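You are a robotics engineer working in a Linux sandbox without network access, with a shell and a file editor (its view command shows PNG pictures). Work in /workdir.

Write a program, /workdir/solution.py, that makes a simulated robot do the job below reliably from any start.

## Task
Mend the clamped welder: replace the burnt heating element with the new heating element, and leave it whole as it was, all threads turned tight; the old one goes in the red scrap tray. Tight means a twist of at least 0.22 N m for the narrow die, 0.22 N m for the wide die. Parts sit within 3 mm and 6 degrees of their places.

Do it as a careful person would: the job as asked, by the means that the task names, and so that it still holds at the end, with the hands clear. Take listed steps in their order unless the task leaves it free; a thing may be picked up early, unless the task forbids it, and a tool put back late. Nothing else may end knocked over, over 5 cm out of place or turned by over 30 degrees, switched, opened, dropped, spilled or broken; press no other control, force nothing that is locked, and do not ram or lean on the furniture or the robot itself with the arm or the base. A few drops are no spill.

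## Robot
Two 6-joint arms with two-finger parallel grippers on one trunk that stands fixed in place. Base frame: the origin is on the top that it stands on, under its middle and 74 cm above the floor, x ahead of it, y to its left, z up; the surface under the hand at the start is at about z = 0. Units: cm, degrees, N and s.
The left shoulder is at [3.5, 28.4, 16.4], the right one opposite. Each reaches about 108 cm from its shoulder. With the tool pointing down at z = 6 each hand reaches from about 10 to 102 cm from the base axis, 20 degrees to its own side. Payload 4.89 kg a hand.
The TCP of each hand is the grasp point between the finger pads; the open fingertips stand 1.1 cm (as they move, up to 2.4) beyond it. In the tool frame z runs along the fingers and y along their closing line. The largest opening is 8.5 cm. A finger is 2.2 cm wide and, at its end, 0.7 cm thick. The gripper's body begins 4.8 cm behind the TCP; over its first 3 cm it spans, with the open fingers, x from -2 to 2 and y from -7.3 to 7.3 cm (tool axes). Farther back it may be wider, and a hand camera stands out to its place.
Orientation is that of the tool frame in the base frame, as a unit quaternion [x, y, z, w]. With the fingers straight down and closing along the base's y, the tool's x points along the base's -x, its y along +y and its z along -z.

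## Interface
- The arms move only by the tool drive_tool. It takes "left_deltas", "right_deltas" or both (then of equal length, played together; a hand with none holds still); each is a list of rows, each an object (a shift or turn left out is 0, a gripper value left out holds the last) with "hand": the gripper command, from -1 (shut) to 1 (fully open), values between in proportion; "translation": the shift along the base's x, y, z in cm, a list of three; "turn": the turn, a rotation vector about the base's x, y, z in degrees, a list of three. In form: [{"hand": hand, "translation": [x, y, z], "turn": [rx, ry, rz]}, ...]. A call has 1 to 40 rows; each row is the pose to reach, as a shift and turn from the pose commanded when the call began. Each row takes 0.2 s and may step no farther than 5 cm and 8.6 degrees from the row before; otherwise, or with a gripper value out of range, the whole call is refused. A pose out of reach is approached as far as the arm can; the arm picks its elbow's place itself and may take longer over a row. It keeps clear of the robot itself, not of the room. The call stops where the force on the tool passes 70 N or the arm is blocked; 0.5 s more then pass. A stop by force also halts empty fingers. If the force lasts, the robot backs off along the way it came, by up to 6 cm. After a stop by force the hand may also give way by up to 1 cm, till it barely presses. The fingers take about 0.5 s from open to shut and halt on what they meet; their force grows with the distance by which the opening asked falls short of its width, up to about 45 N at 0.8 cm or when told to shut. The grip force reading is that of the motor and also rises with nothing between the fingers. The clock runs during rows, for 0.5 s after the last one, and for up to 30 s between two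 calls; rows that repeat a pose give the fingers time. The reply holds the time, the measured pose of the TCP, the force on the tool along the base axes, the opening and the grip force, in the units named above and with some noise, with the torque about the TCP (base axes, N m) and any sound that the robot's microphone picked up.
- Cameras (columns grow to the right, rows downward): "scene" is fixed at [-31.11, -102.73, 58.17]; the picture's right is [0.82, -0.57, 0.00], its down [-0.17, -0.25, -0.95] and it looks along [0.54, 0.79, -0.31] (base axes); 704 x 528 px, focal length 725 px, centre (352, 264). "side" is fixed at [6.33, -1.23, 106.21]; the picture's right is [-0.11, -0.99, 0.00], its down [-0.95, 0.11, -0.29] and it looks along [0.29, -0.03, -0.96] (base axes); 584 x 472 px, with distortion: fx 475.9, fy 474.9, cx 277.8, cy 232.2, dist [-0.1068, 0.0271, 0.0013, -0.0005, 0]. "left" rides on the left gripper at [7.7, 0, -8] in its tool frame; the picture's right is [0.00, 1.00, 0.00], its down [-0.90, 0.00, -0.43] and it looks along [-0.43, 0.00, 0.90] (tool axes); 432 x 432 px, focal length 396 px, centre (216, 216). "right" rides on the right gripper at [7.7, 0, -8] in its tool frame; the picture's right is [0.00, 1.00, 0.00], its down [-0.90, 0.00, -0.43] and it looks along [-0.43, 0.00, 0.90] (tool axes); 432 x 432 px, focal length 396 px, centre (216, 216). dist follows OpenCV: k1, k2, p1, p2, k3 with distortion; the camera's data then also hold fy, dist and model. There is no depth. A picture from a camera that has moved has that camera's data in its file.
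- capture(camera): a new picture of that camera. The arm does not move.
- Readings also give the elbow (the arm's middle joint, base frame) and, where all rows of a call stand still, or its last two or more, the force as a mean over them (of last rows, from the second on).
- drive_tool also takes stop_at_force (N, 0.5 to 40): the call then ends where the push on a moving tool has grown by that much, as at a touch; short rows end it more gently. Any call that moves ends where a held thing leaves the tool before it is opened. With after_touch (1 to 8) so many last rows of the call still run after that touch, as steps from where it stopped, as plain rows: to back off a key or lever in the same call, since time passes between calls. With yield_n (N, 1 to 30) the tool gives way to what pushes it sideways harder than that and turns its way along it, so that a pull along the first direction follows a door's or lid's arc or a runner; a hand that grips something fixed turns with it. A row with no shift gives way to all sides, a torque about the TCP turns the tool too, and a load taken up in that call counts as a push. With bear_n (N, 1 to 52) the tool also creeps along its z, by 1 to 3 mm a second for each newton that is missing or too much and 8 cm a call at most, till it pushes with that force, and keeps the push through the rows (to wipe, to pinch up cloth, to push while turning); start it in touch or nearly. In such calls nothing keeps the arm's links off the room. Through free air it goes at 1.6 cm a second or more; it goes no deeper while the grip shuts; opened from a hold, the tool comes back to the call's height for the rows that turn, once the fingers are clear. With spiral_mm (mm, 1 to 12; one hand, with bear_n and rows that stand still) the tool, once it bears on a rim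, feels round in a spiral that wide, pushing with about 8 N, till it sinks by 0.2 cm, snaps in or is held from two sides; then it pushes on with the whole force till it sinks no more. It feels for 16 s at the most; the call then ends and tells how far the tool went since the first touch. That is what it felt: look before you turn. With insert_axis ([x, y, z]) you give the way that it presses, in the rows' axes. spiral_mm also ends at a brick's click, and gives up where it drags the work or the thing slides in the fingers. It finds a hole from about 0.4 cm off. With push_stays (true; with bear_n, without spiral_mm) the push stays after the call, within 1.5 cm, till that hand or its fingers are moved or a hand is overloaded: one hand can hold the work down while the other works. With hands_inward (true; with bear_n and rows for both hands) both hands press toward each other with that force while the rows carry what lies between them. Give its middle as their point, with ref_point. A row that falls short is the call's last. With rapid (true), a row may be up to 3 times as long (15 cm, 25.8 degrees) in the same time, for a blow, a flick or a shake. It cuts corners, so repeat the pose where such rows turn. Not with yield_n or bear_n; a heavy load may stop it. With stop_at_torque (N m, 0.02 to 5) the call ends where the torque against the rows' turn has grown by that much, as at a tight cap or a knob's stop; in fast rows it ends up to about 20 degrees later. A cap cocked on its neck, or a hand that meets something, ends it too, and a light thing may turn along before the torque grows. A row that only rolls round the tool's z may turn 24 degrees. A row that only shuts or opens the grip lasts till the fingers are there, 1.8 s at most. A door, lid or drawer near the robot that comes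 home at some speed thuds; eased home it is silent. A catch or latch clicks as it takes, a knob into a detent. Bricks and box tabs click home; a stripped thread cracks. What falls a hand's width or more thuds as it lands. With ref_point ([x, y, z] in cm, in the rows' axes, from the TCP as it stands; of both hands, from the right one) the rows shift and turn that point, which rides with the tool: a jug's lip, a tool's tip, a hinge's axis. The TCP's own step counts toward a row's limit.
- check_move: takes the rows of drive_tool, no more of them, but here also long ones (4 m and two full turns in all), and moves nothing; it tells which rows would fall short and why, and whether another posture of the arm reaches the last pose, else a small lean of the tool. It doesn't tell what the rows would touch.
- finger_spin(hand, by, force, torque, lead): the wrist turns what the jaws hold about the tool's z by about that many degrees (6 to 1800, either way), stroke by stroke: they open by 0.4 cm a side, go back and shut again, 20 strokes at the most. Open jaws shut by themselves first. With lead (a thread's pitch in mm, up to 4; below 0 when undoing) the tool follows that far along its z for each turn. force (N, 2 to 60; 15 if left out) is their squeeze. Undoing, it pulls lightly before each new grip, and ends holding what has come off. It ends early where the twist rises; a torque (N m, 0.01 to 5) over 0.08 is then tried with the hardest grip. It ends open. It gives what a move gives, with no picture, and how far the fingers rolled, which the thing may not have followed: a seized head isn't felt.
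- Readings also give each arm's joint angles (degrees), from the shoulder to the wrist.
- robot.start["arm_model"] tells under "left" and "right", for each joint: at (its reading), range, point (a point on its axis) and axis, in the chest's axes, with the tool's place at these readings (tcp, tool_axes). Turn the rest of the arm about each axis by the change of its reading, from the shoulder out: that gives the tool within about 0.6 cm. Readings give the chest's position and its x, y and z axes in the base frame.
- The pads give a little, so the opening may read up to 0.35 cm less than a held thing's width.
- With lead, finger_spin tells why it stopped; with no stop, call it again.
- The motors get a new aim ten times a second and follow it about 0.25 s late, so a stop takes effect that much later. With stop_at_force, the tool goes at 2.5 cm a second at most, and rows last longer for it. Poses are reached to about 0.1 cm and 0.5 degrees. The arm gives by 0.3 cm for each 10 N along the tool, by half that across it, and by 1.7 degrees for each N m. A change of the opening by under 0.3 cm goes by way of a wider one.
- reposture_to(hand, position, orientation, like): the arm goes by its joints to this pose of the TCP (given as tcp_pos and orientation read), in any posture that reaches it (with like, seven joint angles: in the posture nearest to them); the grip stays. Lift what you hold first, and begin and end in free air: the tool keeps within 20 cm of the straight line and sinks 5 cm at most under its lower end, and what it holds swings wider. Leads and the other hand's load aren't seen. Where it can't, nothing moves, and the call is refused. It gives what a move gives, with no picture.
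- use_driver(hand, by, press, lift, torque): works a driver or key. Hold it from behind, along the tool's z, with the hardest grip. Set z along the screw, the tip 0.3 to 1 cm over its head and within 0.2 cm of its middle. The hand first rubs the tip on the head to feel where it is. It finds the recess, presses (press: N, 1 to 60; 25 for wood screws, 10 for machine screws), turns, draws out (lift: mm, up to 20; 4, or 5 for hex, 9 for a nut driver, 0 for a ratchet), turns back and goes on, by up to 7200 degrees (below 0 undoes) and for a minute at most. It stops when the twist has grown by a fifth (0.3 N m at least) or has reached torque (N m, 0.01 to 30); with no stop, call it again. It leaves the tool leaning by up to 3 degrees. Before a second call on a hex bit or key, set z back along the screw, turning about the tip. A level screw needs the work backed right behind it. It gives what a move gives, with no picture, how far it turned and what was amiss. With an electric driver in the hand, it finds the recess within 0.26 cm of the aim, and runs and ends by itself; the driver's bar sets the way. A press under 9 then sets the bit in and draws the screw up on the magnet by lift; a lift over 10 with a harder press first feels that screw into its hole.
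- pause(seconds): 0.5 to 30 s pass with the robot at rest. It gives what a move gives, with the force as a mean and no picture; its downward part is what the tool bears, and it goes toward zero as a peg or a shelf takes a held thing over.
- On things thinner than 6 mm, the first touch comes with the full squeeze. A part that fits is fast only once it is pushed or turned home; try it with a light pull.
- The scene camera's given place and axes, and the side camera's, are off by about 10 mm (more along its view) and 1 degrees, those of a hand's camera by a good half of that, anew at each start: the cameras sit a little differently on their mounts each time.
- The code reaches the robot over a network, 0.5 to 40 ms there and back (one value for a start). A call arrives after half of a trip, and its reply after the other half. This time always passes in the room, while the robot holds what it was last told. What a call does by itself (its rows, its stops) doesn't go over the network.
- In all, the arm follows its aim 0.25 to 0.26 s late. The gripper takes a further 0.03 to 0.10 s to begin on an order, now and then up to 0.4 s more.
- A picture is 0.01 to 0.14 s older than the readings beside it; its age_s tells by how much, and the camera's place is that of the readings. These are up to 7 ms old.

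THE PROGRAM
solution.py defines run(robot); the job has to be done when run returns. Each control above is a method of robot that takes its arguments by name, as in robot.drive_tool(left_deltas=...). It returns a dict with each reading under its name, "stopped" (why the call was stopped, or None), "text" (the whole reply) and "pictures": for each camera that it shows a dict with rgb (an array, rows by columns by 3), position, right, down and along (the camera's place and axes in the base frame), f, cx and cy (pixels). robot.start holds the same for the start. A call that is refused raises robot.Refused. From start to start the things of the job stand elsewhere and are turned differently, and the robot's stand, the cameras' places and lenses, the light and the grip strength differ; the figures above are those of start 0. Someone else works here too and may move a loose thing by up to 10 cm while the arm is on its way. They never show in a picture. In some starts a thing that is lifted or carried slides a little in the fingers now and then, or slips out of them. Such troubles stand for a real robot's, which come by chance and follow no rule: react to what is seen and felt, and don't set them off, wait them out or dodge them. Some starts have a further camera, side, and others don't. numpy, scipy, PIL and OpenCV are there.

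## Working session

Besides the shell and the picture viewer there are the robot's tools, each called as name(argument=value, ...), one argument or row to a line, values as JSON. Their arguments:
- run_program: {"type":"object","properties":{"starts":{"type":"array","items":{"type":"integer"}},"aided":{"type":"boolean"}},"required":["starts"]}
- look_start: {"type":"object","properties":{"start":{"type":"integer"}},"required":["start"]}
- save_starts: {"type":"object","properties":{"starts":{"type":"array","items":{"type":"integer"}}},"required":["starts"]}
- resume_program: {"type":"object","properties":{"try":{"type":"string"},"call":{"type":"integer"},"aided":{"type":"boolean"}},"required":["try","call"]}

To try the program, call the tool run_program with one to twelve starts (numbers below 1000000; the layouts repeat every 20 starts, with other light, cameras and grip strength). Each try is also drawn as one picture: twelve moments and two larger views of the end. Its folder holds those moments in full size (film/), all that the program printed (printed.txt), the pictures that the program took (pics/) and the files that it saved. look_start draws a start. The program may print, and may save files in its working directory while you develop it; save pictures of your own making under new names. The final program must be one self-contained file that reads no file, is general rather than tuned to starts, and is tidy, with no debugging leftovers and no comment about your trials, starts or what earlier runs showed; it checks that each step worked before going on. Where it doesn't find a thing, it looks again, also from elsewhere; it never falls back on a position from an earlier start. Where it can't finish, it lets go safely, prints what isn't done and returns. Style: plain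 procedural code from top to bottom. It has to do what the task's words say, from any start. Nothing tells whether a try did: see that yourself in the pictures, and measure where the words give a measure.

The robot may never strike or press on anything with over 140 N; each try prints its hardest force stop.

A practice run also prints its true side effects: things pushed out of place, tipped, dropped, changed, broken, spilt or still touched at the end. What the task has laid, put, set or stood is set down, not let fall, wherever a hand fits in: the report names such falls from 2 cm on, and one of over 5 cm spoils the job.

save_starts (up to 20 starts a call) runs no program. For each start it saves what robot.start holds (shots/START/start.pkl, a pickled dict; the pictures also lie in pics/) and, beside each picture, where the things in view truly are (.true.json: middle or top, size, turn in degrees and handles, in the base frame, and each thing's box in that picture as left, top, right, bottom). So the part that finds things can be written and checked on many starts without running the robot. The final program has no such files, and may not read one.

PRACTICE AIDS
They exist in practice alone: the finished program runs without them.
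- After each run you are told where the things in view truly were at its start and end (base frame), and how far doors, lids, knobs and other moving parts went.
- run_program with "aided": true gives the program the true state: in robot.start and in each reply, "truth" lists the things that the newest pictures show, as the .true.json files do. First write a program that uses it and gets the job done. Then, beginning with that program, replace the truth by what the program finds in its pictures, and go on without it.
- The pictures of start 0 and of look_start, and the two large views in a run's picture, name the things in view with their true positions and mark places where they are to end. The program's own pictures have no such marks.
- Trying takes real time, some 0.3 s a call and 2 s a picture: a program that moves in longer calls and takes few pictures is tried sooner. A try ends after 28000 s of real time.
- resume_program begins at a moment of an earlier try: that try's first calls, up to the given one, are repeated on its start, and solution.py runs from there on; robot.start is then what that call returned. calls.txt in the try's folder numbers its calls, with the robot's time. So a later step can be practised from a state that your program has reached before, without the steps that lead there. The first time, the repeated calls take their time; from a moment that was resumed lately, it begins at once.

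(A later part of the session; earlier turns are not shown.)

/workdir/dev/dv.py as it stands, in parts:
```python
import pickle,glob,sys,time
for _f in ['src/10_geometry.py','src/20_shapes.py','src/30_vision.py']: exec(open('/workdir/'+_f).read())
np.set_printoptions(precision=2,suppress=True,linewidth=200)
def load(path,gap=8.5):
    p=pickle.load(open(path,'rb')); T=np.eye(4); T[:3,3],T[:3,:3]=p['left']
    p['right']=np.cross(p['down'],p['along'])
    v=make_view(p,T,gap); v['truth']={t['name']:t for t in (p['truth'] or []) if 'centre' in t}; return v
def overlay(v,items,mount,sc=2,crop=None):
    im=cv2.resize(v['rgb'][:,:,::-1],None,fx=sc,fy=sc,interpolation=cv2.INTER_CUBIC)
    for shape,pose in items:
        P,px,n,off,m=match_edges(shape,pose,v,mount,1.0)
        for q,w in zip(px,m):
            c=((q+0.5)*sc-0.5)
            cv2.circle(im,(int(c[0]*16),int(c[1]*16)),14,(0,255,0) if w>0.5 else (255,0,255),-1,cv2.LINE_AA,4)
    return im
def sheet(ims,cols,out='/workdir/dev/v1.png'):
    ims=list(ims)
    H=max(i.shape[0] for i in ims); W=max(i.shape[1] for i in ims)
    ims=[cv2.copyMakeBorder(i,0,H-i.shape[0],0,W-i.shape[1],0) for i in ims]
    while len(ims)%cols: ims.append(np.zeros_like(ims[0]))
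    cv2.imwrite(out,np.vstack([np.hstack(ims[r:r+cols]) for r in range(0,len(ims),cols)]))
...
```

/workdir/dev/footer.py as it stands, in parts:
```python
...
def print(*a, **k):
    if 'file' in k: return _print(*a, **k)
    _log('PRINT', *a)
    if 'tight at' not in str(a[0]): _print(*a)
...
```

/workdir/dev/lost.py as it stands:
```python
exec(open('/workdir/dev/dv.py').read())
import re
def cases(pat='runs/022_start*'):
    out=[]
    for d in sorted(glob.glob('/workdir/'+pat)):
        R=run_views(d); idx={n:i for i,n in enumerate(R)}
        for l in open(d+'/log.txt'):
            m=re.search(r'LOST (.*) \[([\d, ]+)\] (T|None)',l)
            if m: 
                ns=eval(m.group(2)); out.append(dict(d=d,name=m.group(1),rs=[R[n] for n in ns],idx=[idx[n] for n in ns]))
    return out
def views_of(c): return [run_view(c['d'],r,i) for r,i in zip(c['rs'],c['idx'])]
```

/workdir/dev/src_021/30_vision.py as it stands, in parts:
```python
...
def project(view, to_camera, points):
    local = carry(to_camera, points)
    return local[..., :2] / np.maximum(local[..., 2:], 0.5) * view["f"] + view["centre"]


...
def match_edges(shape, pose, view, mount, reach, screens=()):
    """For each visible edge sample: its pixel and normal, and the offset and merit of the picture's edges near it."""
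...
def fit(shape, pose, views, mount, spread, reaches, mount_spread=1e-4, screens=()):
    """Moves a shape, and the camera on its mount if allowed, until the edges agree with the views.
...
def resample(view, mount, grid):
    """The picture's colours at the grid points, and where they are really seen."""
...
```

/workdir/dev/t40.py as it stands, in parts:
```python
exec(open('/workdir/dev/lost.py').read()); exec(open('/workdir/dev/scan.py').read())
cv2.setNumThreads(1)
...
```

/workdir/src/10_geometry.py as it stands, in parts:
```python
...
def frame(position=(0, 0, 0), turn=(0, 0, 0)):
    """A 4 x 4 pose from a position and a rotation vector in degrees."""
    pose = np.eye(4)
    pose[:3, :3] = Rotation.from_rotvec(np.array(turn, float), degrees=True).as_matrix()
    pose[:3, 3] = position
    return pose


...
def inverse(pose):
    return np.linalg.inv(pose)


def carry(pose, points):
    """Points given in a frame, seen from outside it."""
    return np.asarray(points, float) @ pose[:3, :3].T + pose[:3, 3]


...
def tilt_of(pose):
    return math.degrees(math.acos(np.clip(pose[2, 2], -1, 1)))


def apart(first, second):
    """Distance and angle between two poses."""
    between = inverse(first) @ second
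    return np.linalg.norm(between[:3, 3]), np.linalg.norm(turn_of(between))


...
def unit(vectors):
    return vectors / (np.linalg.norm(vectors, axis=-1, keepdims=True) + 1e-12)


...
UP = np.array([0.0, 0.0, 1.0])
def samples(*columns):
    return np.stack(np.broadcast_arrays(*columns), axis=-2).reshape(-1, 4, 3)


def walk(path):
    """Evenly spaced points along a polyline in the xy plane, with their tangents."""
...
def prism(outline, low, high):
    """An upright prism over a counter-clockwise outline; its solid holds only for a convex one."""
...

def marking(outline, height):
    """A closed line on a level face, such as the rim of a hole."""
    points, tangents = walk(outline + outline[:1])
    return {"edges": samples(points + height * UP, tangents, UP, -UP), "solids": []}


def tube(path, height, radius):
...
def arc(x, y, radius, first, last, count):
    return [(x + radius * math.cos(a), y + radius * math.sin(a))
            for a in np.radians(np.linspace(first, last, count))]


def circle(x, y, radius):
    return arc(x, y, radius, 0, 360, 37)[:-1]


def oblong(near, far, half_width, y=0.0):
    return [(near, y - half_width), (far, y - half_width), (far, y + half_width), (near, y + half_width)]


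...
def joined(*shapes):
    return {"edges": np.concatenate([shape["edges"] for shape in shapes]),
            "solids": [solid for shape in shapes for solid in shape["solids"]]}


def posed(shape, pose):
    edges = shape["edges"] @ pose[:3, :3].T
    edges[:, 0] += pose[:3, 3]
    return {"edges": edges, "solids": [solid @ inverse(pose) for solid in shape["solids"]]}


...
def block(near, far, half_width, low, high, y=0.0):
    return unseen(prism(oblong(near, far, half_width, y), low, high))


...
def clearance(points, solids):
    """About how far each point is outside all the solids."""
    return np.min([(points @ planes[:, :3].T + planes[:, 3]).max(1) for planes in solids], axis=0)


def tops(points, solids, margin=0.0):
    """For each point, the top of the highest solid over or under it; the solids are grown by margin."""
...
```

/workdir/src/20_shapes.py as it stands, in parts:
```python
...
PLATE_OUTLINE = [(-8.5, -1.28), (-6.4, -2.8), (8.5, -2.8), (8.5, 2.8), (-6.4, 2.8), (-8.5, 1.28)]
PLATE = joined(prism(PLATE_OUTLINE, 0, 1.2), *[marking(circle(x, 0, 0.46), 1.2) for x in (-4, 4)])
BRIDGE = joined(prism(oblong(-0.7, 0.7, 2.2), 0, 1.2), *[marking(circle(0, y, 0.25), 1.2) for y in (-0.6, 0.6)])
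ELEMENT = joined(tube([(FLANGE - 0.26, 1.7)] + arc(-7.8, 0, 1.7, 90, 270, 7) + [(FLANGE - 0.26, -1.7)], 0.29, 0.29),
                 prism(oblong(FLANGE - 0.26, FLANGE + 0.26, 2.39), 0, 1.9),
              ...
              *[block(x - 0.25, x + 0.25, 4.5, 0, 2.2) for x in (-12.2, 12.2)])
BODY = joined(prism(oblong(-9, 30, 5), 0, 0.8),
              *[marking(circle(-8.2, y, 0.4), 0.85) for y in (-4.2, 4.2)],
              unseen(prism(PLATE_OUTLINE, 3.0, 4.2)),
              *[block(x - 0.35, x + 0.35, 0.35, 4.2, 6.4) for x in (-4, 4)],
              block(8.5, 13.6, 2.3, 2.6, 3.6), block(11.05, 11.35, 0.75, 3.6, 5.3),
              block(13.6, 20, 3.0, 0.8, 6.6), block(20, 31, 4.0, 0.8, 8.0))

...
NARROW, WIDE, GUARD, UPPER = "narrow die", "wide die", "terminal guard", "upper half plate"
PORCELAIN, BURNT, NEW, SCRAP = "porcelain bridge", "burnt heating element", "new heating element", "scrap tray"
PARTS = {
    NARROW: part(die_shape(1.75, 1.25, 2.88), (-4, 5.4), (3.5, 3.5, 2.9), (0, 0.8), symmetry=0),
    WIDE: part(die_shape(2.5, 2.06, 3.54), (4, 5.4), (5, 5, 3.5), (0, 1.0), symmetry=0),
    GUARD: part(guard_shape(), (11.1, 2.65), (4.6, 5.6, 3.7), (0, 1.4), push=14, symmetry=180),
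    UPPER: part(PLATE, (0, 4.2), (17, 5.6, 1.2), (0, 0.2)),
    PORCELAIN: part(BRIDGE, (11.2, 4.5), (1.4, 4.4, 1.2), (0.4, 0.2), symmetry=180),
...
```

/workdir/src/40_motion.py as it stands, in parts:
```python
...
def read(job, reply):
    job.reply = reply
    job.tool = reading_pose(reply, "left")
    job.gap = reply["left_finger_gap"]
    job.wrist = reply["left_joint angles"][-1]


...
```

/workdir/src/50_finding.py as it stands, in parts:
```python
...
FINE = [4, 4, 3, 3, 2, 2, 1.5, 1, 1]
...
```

```bash
cd /workdir; cat > dev/t41.py <<'E'
exec(open('/workdir/dev/lost.py').read())
C=cases(); ims=[]
for k in map(int,sys.argv[2:]):
    c=C[k]; V=views_of(c); r=c['rs'][-1]; t=r['truth'][c['name']]; h=int(sys.argv[1])
    for v in V:
        u=project(v,inverse(v['camera']@r['mount']),np.array(t['centre']))
        im=cv2.getRectSubPix(v['rgb'][:,:,::-1].copy(),(2*h,2*h),tuple(map(float,u)))
        im=cv2.resize(im,(220,220) if h<70 else (440,440),interpolation=cv2.INTER_CUBIC); cv2.putText(im,'%d t%d'%(k,t['tilt']),(3,14),0,0.5,(0,0,255),1); ims.append(im)
sheet(ims,8 if h<70 else 4)
E
python3 dev/t41.py 38 46 52 28 64 4 10 22 34 0 18 19 61
```

```text
(no output)
```

View /workdir/dev/v1.png

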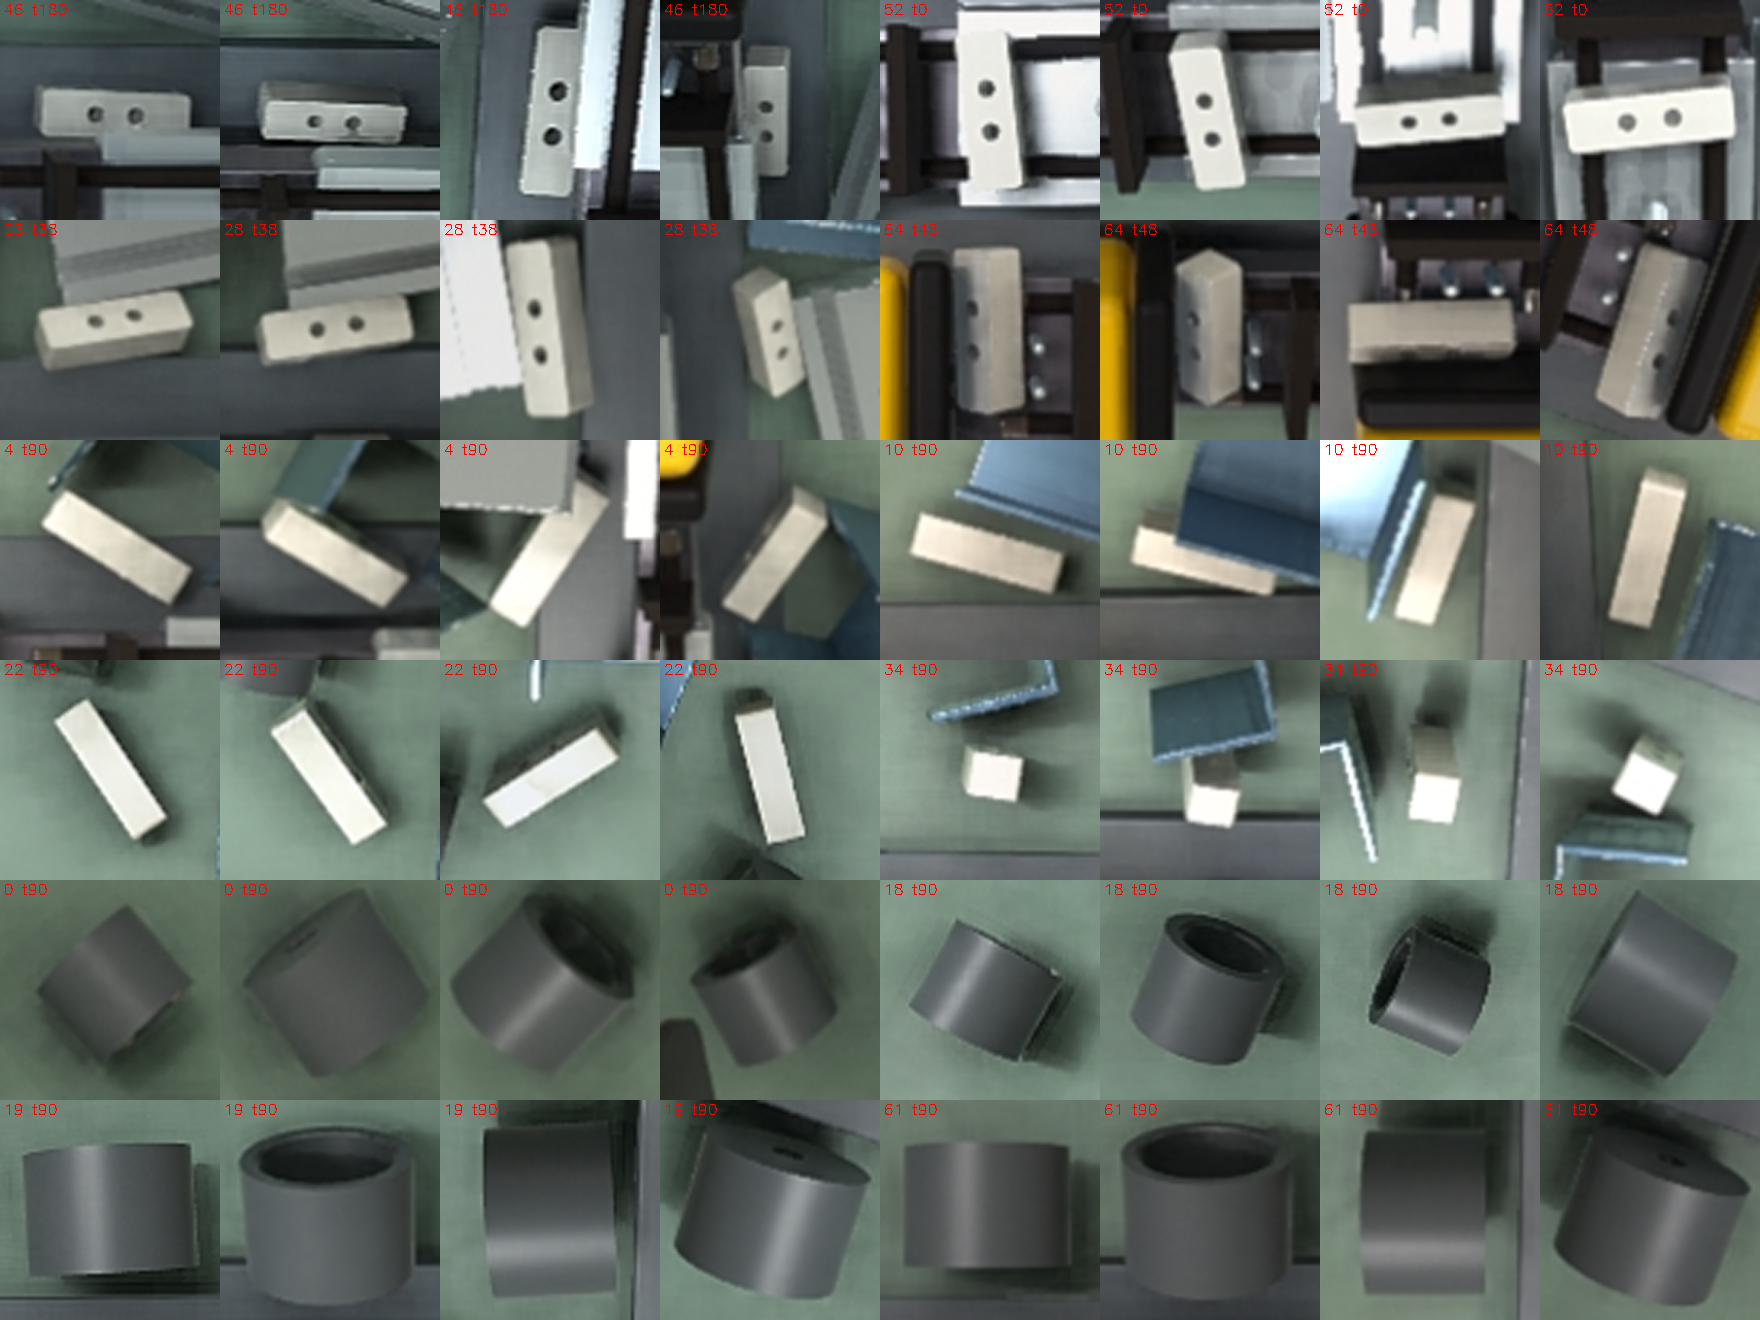

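```bash
cd /workdir; python3 - <<'E'
def sub(f,a,b,n=1):
    s=open(f).read(); assert s.count(a)>=1,(f,a); open(f,'w').write(s.replace(a,b) if n==0 else s.replace(a,b,n))
g='src/10_geometry.py'; h='src/20_shapes.py'
sub(g,'''def marking(outline, height):
    """A closed line on a level face, such as the rim of a hole."""
    points, tangents = walk(outline + outline[:1])
    return {"edges": samples(points + height * UP, tangents, UP, -UP), "solids": []}
''','''def marking(outline, height):
    """A closed line on a level face, such as the rim of a hole; at height 0 it is on the underside."""
    points, tangents = walk(outline + outline[:1])
    face = UP if height else -UP
    return {"edges": samples(points + height * UP, tangents, face, 0.5 * face), "solids": []}
''')
E
cat > dev/t42.py <<'E'
exec(open('/workdir/dev/lost.py').read())
C=cases(); T={**pickle.load(open('dev/true0.pkl','rb')),**pickle.load(open('dev/true1.pkl','rb'))}
ims=[]
for k in (27,57):
    c=C[k]; V=views_of(c); r=c['rs'][-1]; p=T[k]@frame((0,0,1.2),(180,0,0))
    for v in V[:3]:
        g=carry(p,np.dstack([*np.meshgrid(np.arange(-9.5,9.5,.025),np.arange(-3.5,3.5,.025)),np.zeros((280,760))]))
        im=resample(v,r['mount'],g)[0][:,:,::-1].copy()
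        for y in (-2,-1,1,2): cv2.line(im,(0,int((y+3.5)*40)),(20,int((y+3.5)*40)),(0,0,255))
        for x in (-8,-7,-6,-5,-4): cv2.line(im,(int((x+9.5)*40),0),(int((x+9.5)*40),20),(0,0,255))
        ims.append(im)
    for w in np.arange(1.1,2.4,0.1):
        sh=marking(arc(-5.41,0,w,90,270,9)+[(8.5,-w),(8.5,w)],0)
        print('%.1f:%.2f'%(w,fit(sh,p,V,r['mount'],1e-4,[0.7])[2]),end=' ')
    print()
sheet(ims,2)
E
python3 dev/t42.py
```

```text
1.1:0.21 1.2:0.47 1.3:0.63 1.4:0.39 1.5:0.32 1.6:0.27 1.7:0.25 1.8:0.28 1.9:0.37 2.0:0.44 2.1:0.62 2.2:0.37 2.3:0.22 
1.1:0.29 1.2:0.51 1.3:0.77 1.4:0.56 1.5:0.31 1.6:0.25 1.7:0.23 1.8:0.25 1.9:0.36 2.0:0.65 2.1:0.68 2.2:0.37 2.3:0.25 
```

View /workdir/dev/v1.png

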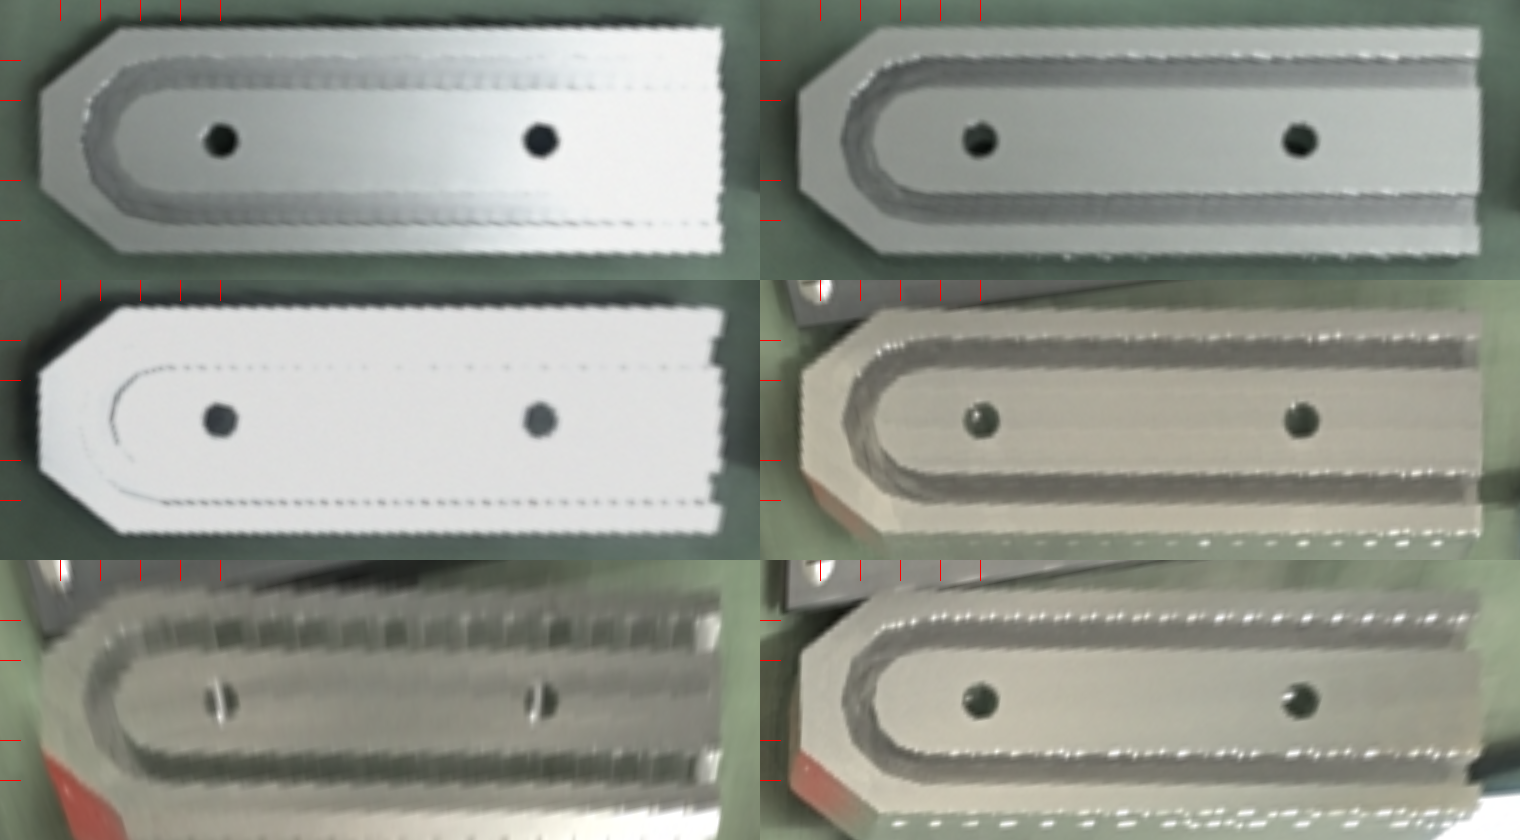

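```bash
cd /workdir; python3 - <<'E'
def sub(f,a,b,n=1):
    s=open(f).read(); assert s.count(a)>=1,(f,a); open(f,'w').write(s.replace(a,b) if n==0 else s.replace(a,b,n))
g='src/10_geometry.py'; h='src/20_shapes.py'
sub(h,'''PLATE = joined(prism(PLATE_OUTLINE, 0, 1.2), *[marking(circle(x, 0, 0.46), 1.2) for x in (-4, 4)])
BRIDGE = joined(prism(oblong(-0.7, 0.7, 2.2), 0, 1.2), *[marking(circle(0, y, 0.25), 1.2) for y in (-0.6, 0.6)])
''','''PLATE = joined(prism(PLATE_OUTLINE, 0, 1.2), *[marking(circle(x, 0, 0.46), z) for x in (-4, 4) for z in (0, 1.2)],
               *[marking(arc(-5.35, 0, y, 90, 270, 9) + [(8.5, -y), (8.5, y)], 0) for y in (1.3, 2.06)])
BRIDGE = joined(prism(oblong(-0.7, 0.7, 2.2), 0, 1.2),
                *[marking(circle(0, y, 0.25), z) for y in (-0.6, 0.6) for z in (0, 1.2)])
''')
sub(h,'''              block(13.6, 20, 3.0, 0.8, 6.6), block(20, 31, 4.0, 0.8, 8.0))''','''              block(13.6, 19, 3.0, 1.8, 6.6), block(19, 31, 2.0, 1.8, 6.2), block(21, 23.2, 4.3, 0.8, 7.6))''')
E
cat > dev/t43.py <<'E'
exec(open('/workdir/dev/lost.py').read())
C=cases(); ims=[]
un=unseen; unseen=lambda s:s
exec(open('/workdir/src/20_shapes.py').read().replace('PLATE_OUTLINE, 3.0, 4.2)),','PLATE_OUTLINE, 3.0, 4.2)),*[block(x-1.25,x+1.25,2.0,0.8,3.0) for x in (-5,5)],'))
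for k,i in ((4,0),(4,1),(22,2),(22,3),(46,1),(46,3)):
    c=C[k]; v=views_of(c)[i]; r=c['rs'][-1]
    ims.append(overlay(v,[(BODY,r['welder'])],r['mount'],sc=1.45))
sheet(ims,3)
E
python3 dev/t43.py
```

```text
(no output)
```

View /workdir/dev/v1.png

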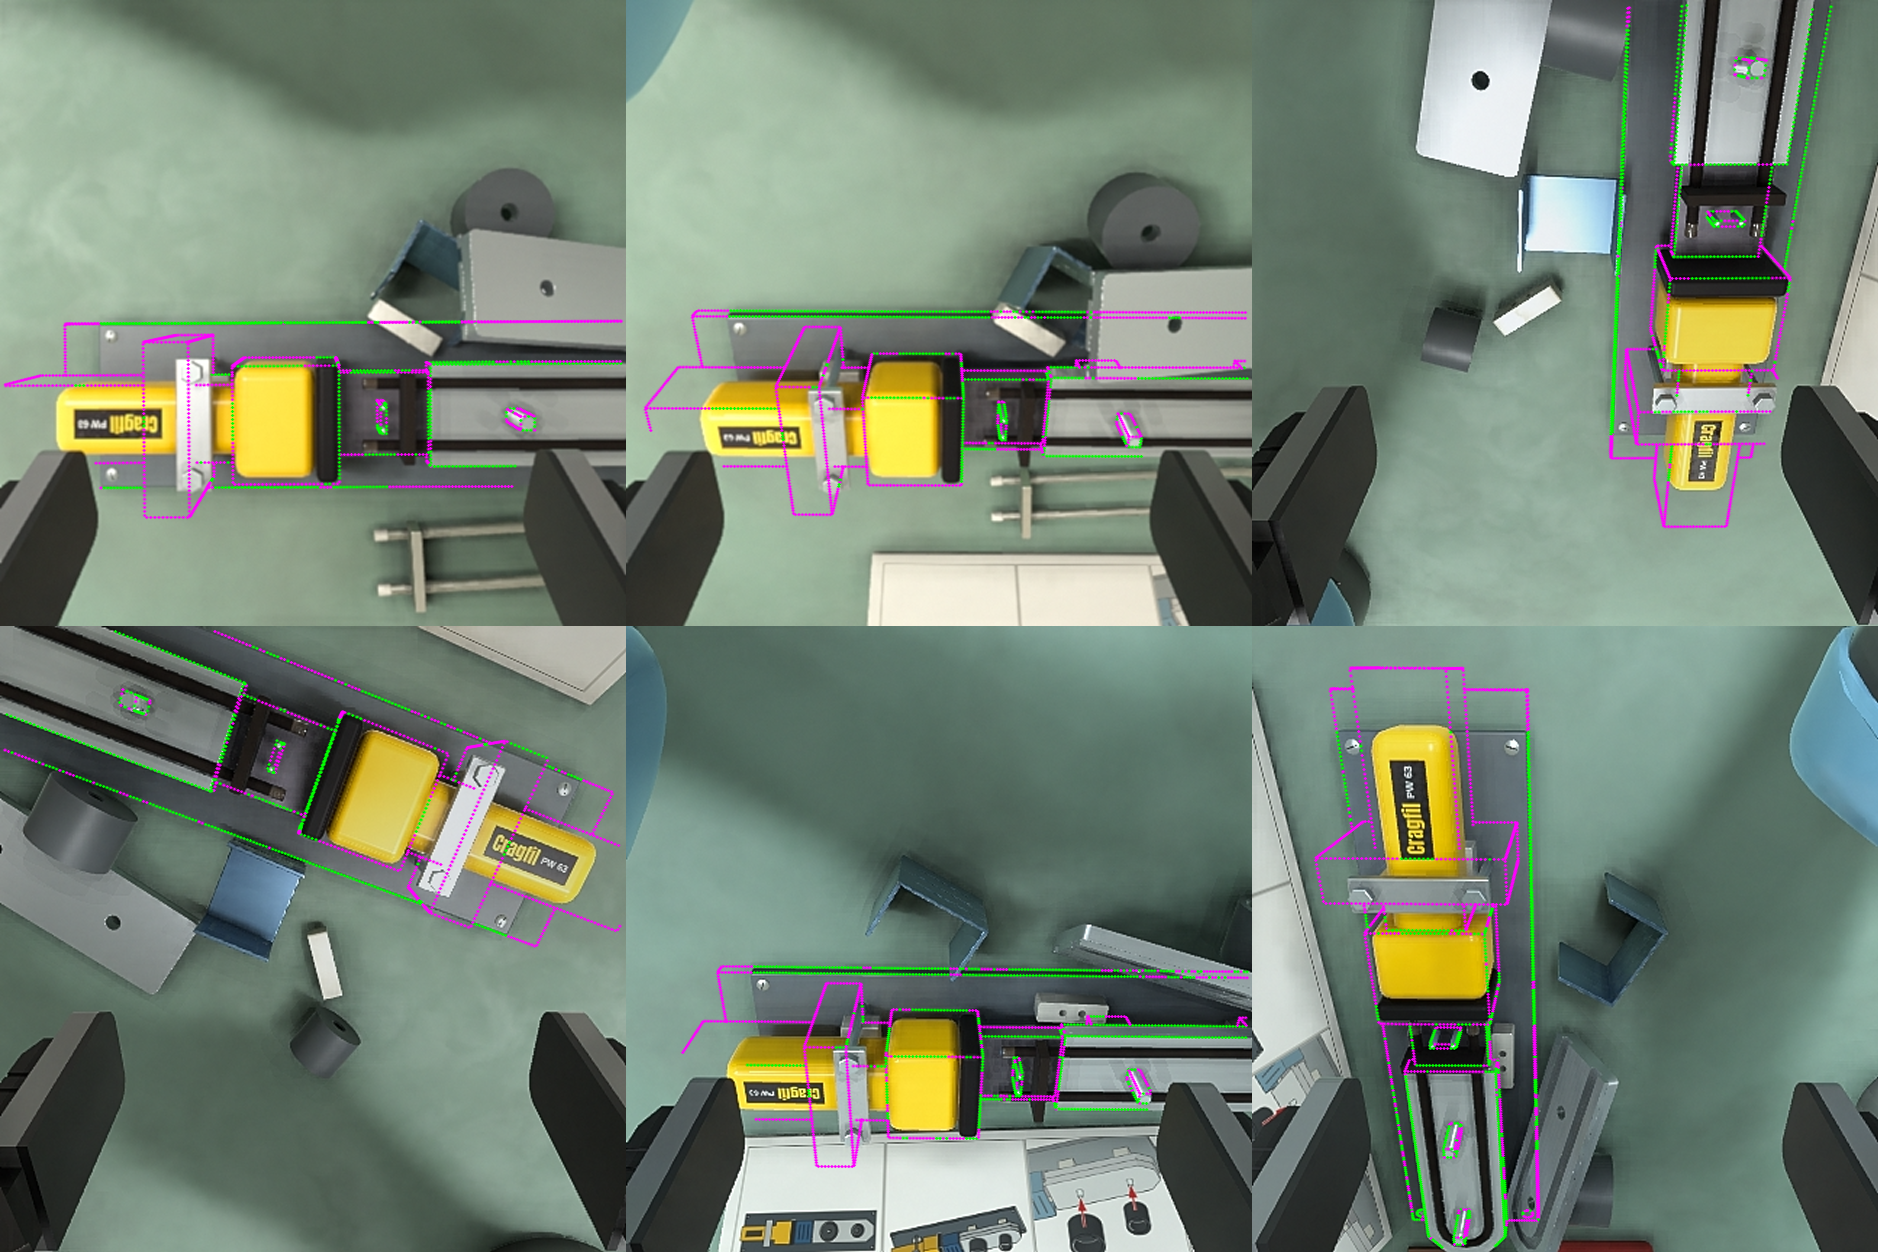

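```bash
cd /workdir; cat > dev/t44.py <<'E'
exec(open('/workdir/dev/lost.py').read())
C=cases()
for k in (4,22,46):
    c=C[k]; V=views_of(c); r=c['rs'][-1]
    for e in np.arange(27.5,28.3,0.1):
        sh=marking([(e,-5),(e,5)],0.8)
        print('%.1f:%.2f'%(e,fit(sh,r['welder'],V,r['mount'],1e-4,[0.7],screens=posed(block(19,28.5,2,1.8,6.2),r['welder'])['solids'])[2]),end=' ')
    print()
E
python3 dev/t44.py
```

```text
27.5:0.14 27.6:0.19 27.7:0.08 27.8:0.37 27.9:0.53 28.0:0.46 28.1:0.32 28.2:0.06 28.3:0.20 
27.5:0.15 27.6:0.18 27.7:0.12 27.8:0.22 27.9:0.68 28.0:0.53 28.1:0.22 28.2:0.14 28.3:0.12 
27.5:0.12 27.6:0.22 27.7:0.13 27.8:0.39 27.9:0.58 28.0:0.69 28.1:0.39 28.2:0.12 28.3:0.13 
```

```bash
cd /workdir; python3 - <<'E'
def sub(f,a,b,n=1):
    s=open(f).read(); assert s.count(a)>=1,(f,a); open(f,'w').write(s.replace(a,b) if n==0 else s.replace(a,b,n))
h='src/20_shapes.py'
sub(h,'oblong(-9, 30, 5)','oblong(-9, 27.95, 5)')
sub(h,'block(19, 31, 2.0, 1.8, 6.2), block(21, 23.2, 4.3, 0.8, 7.6))','block(19, 28.5, 1.9, 1.8, 6.1), block(20.1, 21.9, 3.5, 0.8, 7.2))')
sub(h,'''              block(8.5, 13.6''','''              *[block(x - 1.25, x + 1.25, 2.0, 0.8, 3.0) for x in (-5, 5)],
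              block(8.5, 13.6''')
E
cat > dev/scan.py <<'E'
def soft_field(view, blur):
    field = cv2.resize(view["field"], None, fx=0.5, fy=0.5, interpolation=cv2.INTER_AREA)
    field = cv2.GaussianBlur(field / (np.linalg.norm(field, axis=2, keepdims=True) + SAT), (0, 0), blur)
    return field / (np.linalg.norm(field, axis=2, keepdims=True) ** POW + 1e-3)

def agreement(edges, turns, places, view, field, mount):
    points, tangents, first, second = edges.transpose(1, 2, 0).astype(np.float32)
    to_camera = inverse(view["camera"] @ mount)
    axes = (to_camera[:3, :3] @ turns).astype(np.float32)
    origin = carry(to_camera, places).astype(np.float32)
    eye = unit(-(origin[:, None] @ axes)[:, 0])
    smooth = (first * second).sum(0) > 0.7
    shows = np.where(smooth, np.abs(eye @ (first + second)) < 0.6, np.maximum(eye @ first, eye @ second) > 0)
    x, y, z = axes.transpose(1, 0, 2) @ points + origin.T[..., None]
    dx, dy, dz = axes.transpose(1, 0, 2) @ tangents
    u, v = x / z, y / z
    du, dv = dx - u * dz, dy - v * dz
    found = cv2.remap(field, u * view["f"] + float(view["centre"][0]), v * view["f"] + float(view["centre"][1]), cv2.INTER_NEAREST)
    length = np.sqrt(du * du + dv * dv) + 1e-6
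    return (shows * (found[..., 0] * (dv * dv - du * du) - found[..., 1] * 2 * du * dv) / length).sum(1) / ((shows * length).sum(1) + 1)

def scatter(shape, last, spread, views, mount, solids, table, rng, N=60000, keep=500, S=64):
    e = shape["edges"]
    w = np.where((e[:, 2] * e[:, 3]).sum(1) < 0.7, 1, 0.25)
    edges = e[rng.choice(len(e), S, replace=False, p=w / w.sum())].copy()
    centre = (e[:, 0].min(0) + e[:, 0].max(0)) / 2
    edges[:, 0] -= centre
    middle = carry(last, centre)
    spin = lambda axis: Rotation.from_rotvec(np.outer(rng.uniform(0, 2*math.pi, N // 3), axis))
    jog = lambda s: Rotation.from_rotvec(rng.normal(size=(N // 3, 3)) * s)
    rests = Rotation.create_group("O")[rng.integers(24, size=N // 3)]
    turns = Rotation.concatenate([spin(UP) * rests, jog(0.5) * spin(UP) * rests, jog(0.2) * Rotation.from_matrix(last[:3, :3]) * spin((1, 0, 0))]).as_matrix()
    places = middle + rng.normal(size=(N, 3)) * spread
    ground = np.maximum(tops(places + rng.normal(size=(N, 3)) * 2, solids), table)
    places[:, 2] = ground - (turns[:, 2] @ edges[:, 0].T).min(1)
    def rate(turns, places, blur):
        total = 0
        for v in views:
            f = soft_field(v, blur)
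            total = total + np.concatenate([agreement(edges, turns[i:i + 1000], places[i:i + 1000], v, f, mount) for i in range(0, len(turns), 1000)])
        return total / len(views)
    scores = rate(turns, places, B0)
    size = np.ptp(edges[:, 0], axis=0)
    arm = np.sqrt((size ** 2).sum() - size ** 2) / 2.5
    for step, blur, count in SCHED:
        count = int(count * keep)
        top = np.argsort(-scores)[:count]
        K = 20
        jolt = rng.normal(size=(count, K, 6)) * step * np.linspace(0, 1, K)[:, None] ** 0.5
        turns = turns[top].repeat(K, 0) @ Rotation.from_rotvec((jolt[..., 3:] / arm).reshape(-1, 3)).as_matrix()
        places = places[top].repeat(K, 0) + jolt[..., :3].reshape(-1, 3)
        scores = rate(turns, places, blur).reshape(count, K)
        best = scores.argmax(1) + K * np.arange(count)
        turns, places, scores = turns[best], places[best], scores.max(1)
    out = []
    for i in np.argsort(-scores):
        pose = frame(places[i]); pose[:3, :3] = turns[i]
        if all(np.linalg.norm(places[i] - p[:3, 3]) > 0.7 for p, _ in out) and len(out) < 10: out.append((pose, scores[i]))
    return [(p @ frame(-centre), s) for p, s in out], centre
SAT,POW,B0=30,0.5,6
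SCHED=[(0.7,6,1),(0.6,5,1),(0.5,4,.6),(0.4,3.5,.5),(0.3,3,.4),(0.25,2.5,.3),(0.2,2,.25),(0.12,1.5,.2),(0.08,1.2,.2)]
E
cat > dev/t40.py <<'E'
exec(open('/workdir/dev/lost.py').read()); exec(open('/workdir/dev/scan.py').read())
cv2.setNumThreads(1)
N=120000; keep=800
exec(sys.argv[2] if len(sys.argv)>2 else '')
C=cases(); FINE = [4, 4, 3, 3, 2, 2, 1.5, 1, 1]
TW={NARROW:frame((0,0,2.88),(180,0,0)),WIDE:frame((0,0,3.54),(180,0,0)),UPPER:frame((0,0,1.2),(180,0,0)),PORCELAIN:frame((-.6,0,.6),(0,90,0)),BURNT:frame((0,0,.58),(180,0,0)),GUARD:frame((0,0,3.6),(180,0,0))}
for k in range(int(sys.argv[1]),len(C),2):
    c=C[k]; name=c['name']; r=c['rs'][-1]; t=r['truth'].get(name)
    if not t: continue
    V=views_of(c); W=r['welder']; rng=np.random.default_rng(0); sh=PARTS[name].shape
    seated=[posed(PARTS[o].shape,p) for o,p in r['places'].items() if o!=name and (o in (SCRAP,NEW) or apart(p,W@PARTS[o].seat)[0]<0.1)]
    solids=joined(posed(BODY,W),*seated)['solids']
    t0=time.time()
    out,centre=scatter(sh,r['places'][name],5,V,r['mount'],solids,W[2,3],rng,N=N,keep=keep); t1=time.time()
    rank=[i for i,(p,s) in enumerate(out) if np.linalg.norm(carry(p,centre)-t['centre'])<0.6]
    def ok(p): 
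        pts=carry(p,sh['edges'][:,0]); return pts[:,2].min()>W[2,3]-0.4 and clearance(pts,solids).min()>-0.55 and clearance(carry(p,[centre]),solids)[0]>-0.45
    def ev(p): return sum((match_edges(sh,p,v,r['mount'],1,solids)[4]-0.45).sum() for v in V)
    fits=[fit(sh,p,V,r['mount'],[1,1,1,15,15,15],FINE,screens=solids) for p,s in out]
    fits=sorted([f for f in fits if ok(f[0])],key=lambda f:-f[2])
    if not fits: print(k,name,'none'); continue
    pair=[fits[0],fit(sh,fits[0][0]@TW[name],V,r['mount'],[1,1,1,15,15,15],FINE,screens=solids)]
    e=[ev(f[0]) for f in pair]; p,_,s=pair[int(np.argmax(e))]
    d=np.linalg.norm(carry(p,centre)-t['centre']); dt=abs(tilt_of(p)-t['tilt'])
    if name==PORCELAIN: dt=min(dt,abs(180-tilt_of(p)-t['tilt']))
    other=[f[2] for f in fits if np.linalg.norm(carry(f[0],centre)-t['centre'])>2]
    print(k,name[:6],'OK ' if d<0.4 and dt<6 else 'BAD','d%.1f'%d,'t%.0f/%d'%(tilt_of(p),t['tilt']),'rank',rank[:1],'%.2f'%s,'false %.2f'%max(other+[0]),'ev %.0f'%abs(e[0]-e[1]),'off %.0f'%np.linalg.norm((r['places'][name][:3,3]-t['centre'])[:2]),'%.0f+%.0fs'%(t1-t0,time.time()-t1),flush=True)
E
cat > dev/p2.sh <<'E'
#!/bin/bash
export OMP_NUM_THREADS=1 OPENBLAS_NUM_THREADS=1; cd /workdir; (python3 $1 0 "$2" > /tmp/a0 2>&1 & python3 $1 1 "$2" > /tmp/a1 2>&1; wait); cat /tmp/a0 /tmp/a1 | sort -k2,2 -k1,1n
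E
chmod +x dev/p2.sh; dev/p2.sh dev/t40.py
```

```text
5 burnt  OK  d0.2 t16/16 rank [0] 0.80 false 0.34 ev 164 off 2 2+4s
11 burnt  OK  d0.2 t30/30 rank [0] 0.77 false 0.45 ev 403 off 5 3+4s
23 burnt  OK  d0.2 t1/1 rank [0] 0.80 false 0.00 ev 222 off 5 3+3s
29 burnt  BAD d8.3 t93/67 rank [] 0.35 false 0.34 ev 27 off 4 2+2s
35 burnt  OK  d0.1 t11/11 rank [0] 0.84 false 0.39 ev 156 off 4 2+3s
41 burnt  BAD d1.9 t90/41 rank [] 0.47 false 0.41 ev 66 off 5 2+2s
47 burnt  BAD d0.8 t94/74 rank [] 0.43 false 0.42 ev 87 off 6 2+2s
53 burnt  OK  d0.2 t1/1 rank [0] 0.72 false 0.00 ev 96 off 6 2+2s
59 burnt  BAD d1.1 t90/72 rank [] 0.38 false 0.37 ev 3 off 5 3+2s
65 burnt  BAD d4.7 t90/136 rank [] 0.39 false 0.39 ev 15 off 5 2+2s
0 narrow BAD d12.7 t100/90 rank [] 0.33 false 0.33 ev 12 off 15 3+1s
6 narrow OK  d0.0 t180/180 rank [1] 0.78 false 0.40 ev 80 off 3 3+1s
12 narrow OK  d0.1 t180/180 rank [1] 0.80 false 0.34 ev 78 off 3 2+1s
18 narrow OK  d0.1 t90/90 rank [0] 0.80 false 0.38 ev 20 off 12 4+2s
24 narrow BAD d43.4 t76/90 rank [] 0.44 false 0.44 ev 16 off 30 3+1s
30 narrow OK  d0.1 t180/180 rank [0] 0.82 false 0.00 ev 82 off 3 2+1s
36 narrow BAD d5.4 t83/180 rank [] 0.48 false 0.49 ev 32 off 2 3+1s
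42 narrow BAD d11.1 t92/169 rank [] 0.54 false 0.54 ev 13 off 3 3+1s
48 narrow OK  d0.1 t170/170 rank [0] 0.80 false 0.34 ev 77 off 1 3+2s
54 narrow OK  d0.1 t1/0 rank [0] 0.82 false 0.00 ev 75 off 4 3+0s
60 narrow OK  d0.0 t180/180 rank [0] 0.77 false 0.00 ev 80 off 2 2+1s
4 porcel OK  d0.2 t90/90 rank [2] 0.72 false 0.66 ev 93 off 5 3+1s
10 porcel OK  d0.1 t87/90 rank [0] 0.73 false 0.63 ev 88 off 3 3+1s
22 porcel OK  d0.1 t90/90 rank [0] 0.80 false 0.51 ev 136 off 3 2+1s
28 porcel OK  d0.1 t144/38 rank [0] 0.85 false 0.53 ev 74 off 10 2+1s
34 porcel BAD d12.2 t125/90 rank [] 0.52 false 0.52 ev 27 off 4 2+1s
40 porcel OK  d0.1 t91/90 rank [0] 0.84 false 0.60 ev 114 off 5 3+1s
46 porcel OK  d0.1 t6/180 rank [1] 0.82 false 0.66 ev 57 off 9 2+1s
52 porcel BAD d4.4 t6/0 rank [] 0.60 false 0.60 ev 4 off 5 2+1s
58 porcel OK  d0.2 t91/90 rank [0] 0.78 false 0.60 ev 81 off 4 2+1s
64 porcel OK  d0.1 t49/48 rank [0] 0.78 false 0.45 ev 44 off 5 2+1s
2 termin OK  d0.1 t109/109 rank [0] 0.72 false 0.35 ev 252 off 6 3+2s
8 termin OK  d0.1 t180/180 rank [0] 0.72 false 0.35 ev 332 off 5 3+2s
14 termin OK  d0.1 t180/180 rank [0] 0.80 false 0.65 ev 359 off 6 3+2s
20 termin OK  d0.1 t180/180 rank [0] 0.76 false 0.00 ev 287 off 3 2+1s
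26 termin OK  d0.1 t1/0 rank [0] 0.80 false 0.32 ev 259 off 1 2+1s
32 termin OK  d0.0 t90/90 rank [0] 0.79 false 0.00 ev 289 off 5 2+1s
38 termin OK  d0.1 t180/180 rank [3] 0.73 false 0.63 ev 301 off 7 3+2s
44 termin OK  d0.1 t90/90 rank [0] 0.83 false 0.38 ev 283 off 4 2+2s
50 termin OK  d0.1 t91/90 rank [1] 0.67 false 0.00 ev 287 off 10 3+1s
56 termin OK  d0.1 t180/180 rank [0] 0.76 false 0.37 ev 289 off 4 2+2s
62 termin OK  d0.1 t90/90 rank [0] 0.81 false 0.41 ev 262 off 3 2+1s
3 upper  OK  d0.2 t22/22 rank [0] 0.86 false 0.57 ev 526 off 4 2+3s
9 upper  BAD d4.9 t169/55 rank [] 0.50 false 0.50 ev 148 off 4 3+2s
21 upper half plate none
27 upper  OK  d0.1 t180/180 rank [0] 0.73 false 0.57 ev 267 off 3 2+2s
33 upper  BAD d6.5 t176/26 rank [] 0.49 false 0.49 ev 70 off 5 2+2s
39 upper  BAD d4.2 t103/13 rank [] 0.43 false 0.36 ev 71 off 3 2+2s
45 upper  BAD d6.4 t177/121 rank [] 0.72 false 0.72 ev 314 off 1 2+2s
51 upper  OK  d0.1 t14/14 rank [0] 0.82 false 0.00 ev 425 off 5 2+2s
57 upper  BAD d5.2 t96/142 rank [] 0.60 false 0.60 ev 391 off 1 2+3s
63 upper  OK  d0.1 t21/21 rank [0] 0.90 false 0.00 ev 521 off 2 2+3s
1 wide d OK  d0.2 t180/180 rank [0] 0.77 false 0.57 ev 127 off 2 3+1s
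7 wide d OK  d0.1 t0/0 rank [0] 0.78 false 0.00 ev 82 off 2 3+0s
13 wide d OK  d0.1 t180/180 rank [0] 0.82 false 0.54 ev 121 off 1 2+1s
19 wide d OK  d0.1 t90/90 rank [0] 0.78 false 0.65 ev 31 off 1 2+2s
25 wide d BAD d20.0 t112/90 rank [] 0.42 false 0.42 ev 6 off 24 2+1s
31 wide d OK  d0.1 t0/0 rank [0] 0.82 false 0.00 ev 110 off 3 2+0s
37 wide d BAD d12.1 t88/180 rank [] 0.42 false 0.42 ev 3 off 8 2+1s
43 wide d OK  d0.1 t21/21 rank [0] 0.78 false 0.56 ev 89 off 5 2+1s
49 wide d OK  d0.1 t90/90 rank [0] 0.77 false 0.65 ev 33 off 11 2+1s
55 wide d BAD d33.0 t102/90 rank [] 0.42 false 0.40 ev 3 off 27 2+1s
61 wide d OK  d0.1 t90/90 rank [0] 0.74 false 0.45 ev 5 off 1 2+1s
```

```bash
cd /workdir; python3 - <<'E'
s=open('dev/scan.py').read()
s=s.replace('''        top = np.argsort(-scores)[:count]
''','''        top = np.argsort(-scores)[:20 * count]
        top = top[clearance(places[top], solids) > -0.3]
        cells = np.round(np.c_[places[top] / CELL, np.abs(turns[top, 2]) * CO])
        top = top[np.sort(np.unique(cells, axis=0, return_index=True)[1])][:count]
        count = len(top)
''').replace('S=64','S=96')+'CELL,CO=1.0,2\n'
open('dev/scan.py','w').write(s)
E
dev/p2.sh dev/t40.py "N=300000;keep=1500" > /tmp/o; grep -c OK /tmp/o; grep -v OK /tmp/o; head -1 /tmp/o
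```

```text
43
23 burnt  BAD d0.6 t4/1 rank [2] 0.60 false 0.00 ev 21 off 5 5+2s
29 burnt  BAD d16.4 t93/67 rank [] 0.42 false 0.42 ev 24 off 4 7+3s
41 burnt  BAD d2.2 t82/41 rank [] 0.31 false 0.27 ev 13 off 5 7+2s
47 burnt  BAD d1.8 t171/74 rank [] 0.39 false 0.38 ev 33 off 6 5+2s
59 burnt  BAD d1.8 t92/72 rank [] 0.46 false 0.43 ev 70 off 5 5+2s
65 burnt  BAD d12.3 t90/136 rank [] 0.42 false 0.42 ev 157 off 5 5+2s
12 narrow BAD d13.8 t77/180 rank [] 0.48 false 0.43 ev 18 off 3 8+1s
24 narrow BAD d43.4 t76/90 rank [] 0.43 false 0.43 ev 11 off 30 6+1s
36 narrow BAD d4.6 t83/180 rank [] 0.48 false 0.48 ev 30 off 2 7+1s
42 narrow BAD d12.3 t93/169 rank [] 0.48 false 0.48 ev 72 off 3 7+1s
48 narrow BAD d0.1 t10/170 rank [] 0.60 false 0.39 ev 20 off 1 6+1s
10 porcel BAD d11.7 t81/90 rank [0] 0.80 false 0.80 ev 1 off 3 7+1s
34 porcel BAD d12.2 t121/90 rank [] 0.56 false 0.56 ev 43 off 4 6+1s
33 upper  BAD d2.6 t104/26 rank [] 0.49 false 0.49 ev 253 off 5 5+2s
45 upper  BAD d6.5 t177/121 rank [] 0.51 false 0.51 ev 85 off 1 6+2s
57 upper half plate none
1 wide d BAD d14.1 t97/180 rank [] 0.49 false 0.48 ev 1 off 2 6+1s
25 wide d BAD d19.9 t99/90 rank [] 0.46 false 0.43 ev 19 off 24 6+1s
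37 wide d BAD d10.7 t91/180 rank [] 0.56 false 0.56 ev 11 off 8 6+1s
55 wide die none
5 burnt  OK  d0.2 t16/16 rank [0] 0.80 false 0.56 ev 164 off 2 6+2s
```

```bash
cd /workdir; python3 - <<'E'
s=open('dev/scan.py').read()
s=s.replace('''return field / (np.linalg.norm(field, axis=2, keepdims=True) ** POW + 1e-3)''','''return field / (np.linalg.norm(field, axis=2, keepdims=True) + CC / blur)''')
s=s.replace('''    edges = e[rng.choice(len(e), S, replace=False, p=w / w.sum())].copy()''','''    along = np.abs(e[:, 1]).argmax(1)
    w = w / np.bincount(along, w)[along] ** BAL
    edges = e[rng.choice(len(e), S, replace=False, p=w / w.sum())].copy()''')+'CC,BAL=0.3,0.5\n'
open('dev/scan.py','w').write(s)
E
for o in "CC=0.3;BAL=0.5" "CC=0.1;BAL=0.5;SAT=60"; do dev/p2.sh dev/t40.py "N=150000;keep=800;$o" > /tmp/o; echo $o; grep -c OK /tmp/o; grep -v OK /tmp/o | cut -c1-60; done
```

```text
CC=0.3;BAL=0.5
46
29 burnt  BAD d13.8 t104/67 rank [] 0.31 false 0.31 ev 46 of
41 burnt  BAD d0.3 t7/41 rank [0] 0.43 false 0.42 ev 4 off 5
47 burnt  BAD d6.6 t95/74 rank [] 0.39 false 0.39 ev 11 off 
53 burnt  BAD d1.1 t179/1 rank [0] 0.62 false 0.39 ev 57 off
59 burnt  BAD d4.0 t1/72 rank [] 0.35 false 0.29 ev 44 off 5
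65 burnt  BAD d15.9 t166/136 rank [] 0.28 false 0.31 ev 118 
6 narrow BAD d17.0 t70/180 rank [] 0.38 false 0.38 ev 15 off
12 narrow BAD d14.3 t76/180 rank [] 0.52 false 0.52 ev 29 of
24 narrow BAD d44.4 t75/90 rank [] 0.43 false 0.43 ev 5 off 
30 narrow BAD d0.1 t0/180 rank [7] 0.61 false 0.51 ev 31 off
36 narrow die none
42 narrow BAD d13.0 t87/169 rank [] 0.53 false 0.61 ev 2 off
48 narrow BAD d10.5 t91/170 rank [] 0.36 false 0.35 ev 1 off
60 narrow die none
25 wide d BAD d19.2 t98/90 rank [] 0.40 false 0.40 ev 4 off 
37 wide d BAD d11.6 t84/180 rank [] 0.67 false 0.67 ev 14 of
55 wide d BAD d33.0 t102/90 rank [] 0.41 false 0.41 ev 5 off
CC=0.1;BAL=0.5;SAT=60
49
23 burnt  BAD d0.6 t171/1 rank [1] 0.54 false 0.44 ev 13 off
29 burnt  BAD d7.3 t172/67 rank [] 0.23 false 0.27 ev 25 off
47 burnt  BAD d5.5 t93/74 rank [] 0.38 false 0.38 ev 25 off 
59 burnt  BAD d2.0 t81/72 rank [] 0.35 false 0.33 ev 9 off 5
65 burnt  BAD d3.3 t94/136 rank [] 0.40 false 0.39 ev 25 off
24 narrow BAD d44.5 t75/90 rank [] 0.46 false 0.46 ev 16 off
30 narrow BAD d13.3 t87/180 rank [] 0.45 false 0.45 ev 22 of
36 narrow BAD d10.2 t82/180 rank [] 0.45 false 0.45 ev 24 of
42 narrow BAD d12.4 t92/169 rank [] 0.47 false 0.47 ev 21 of
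60 narrow BAD d10.9 t69/180 rank [] 0.46 false 0.34 ev 32 of
13 wide d BAD d13.5 t91/180 rank [] 0.55 false 0.55 ev 3 off
25 wide d BAD d19.9 t112/90 rank [] 0.40 false 0.40 ev 8 off
37 wide d BAD d11.8 t82/180 rank [] 0.62 false 0.62 ev 14 of
55 wide d BAD d34.5 t77/90 rank [] 0.56 false 0.49 ev 1 off 
```

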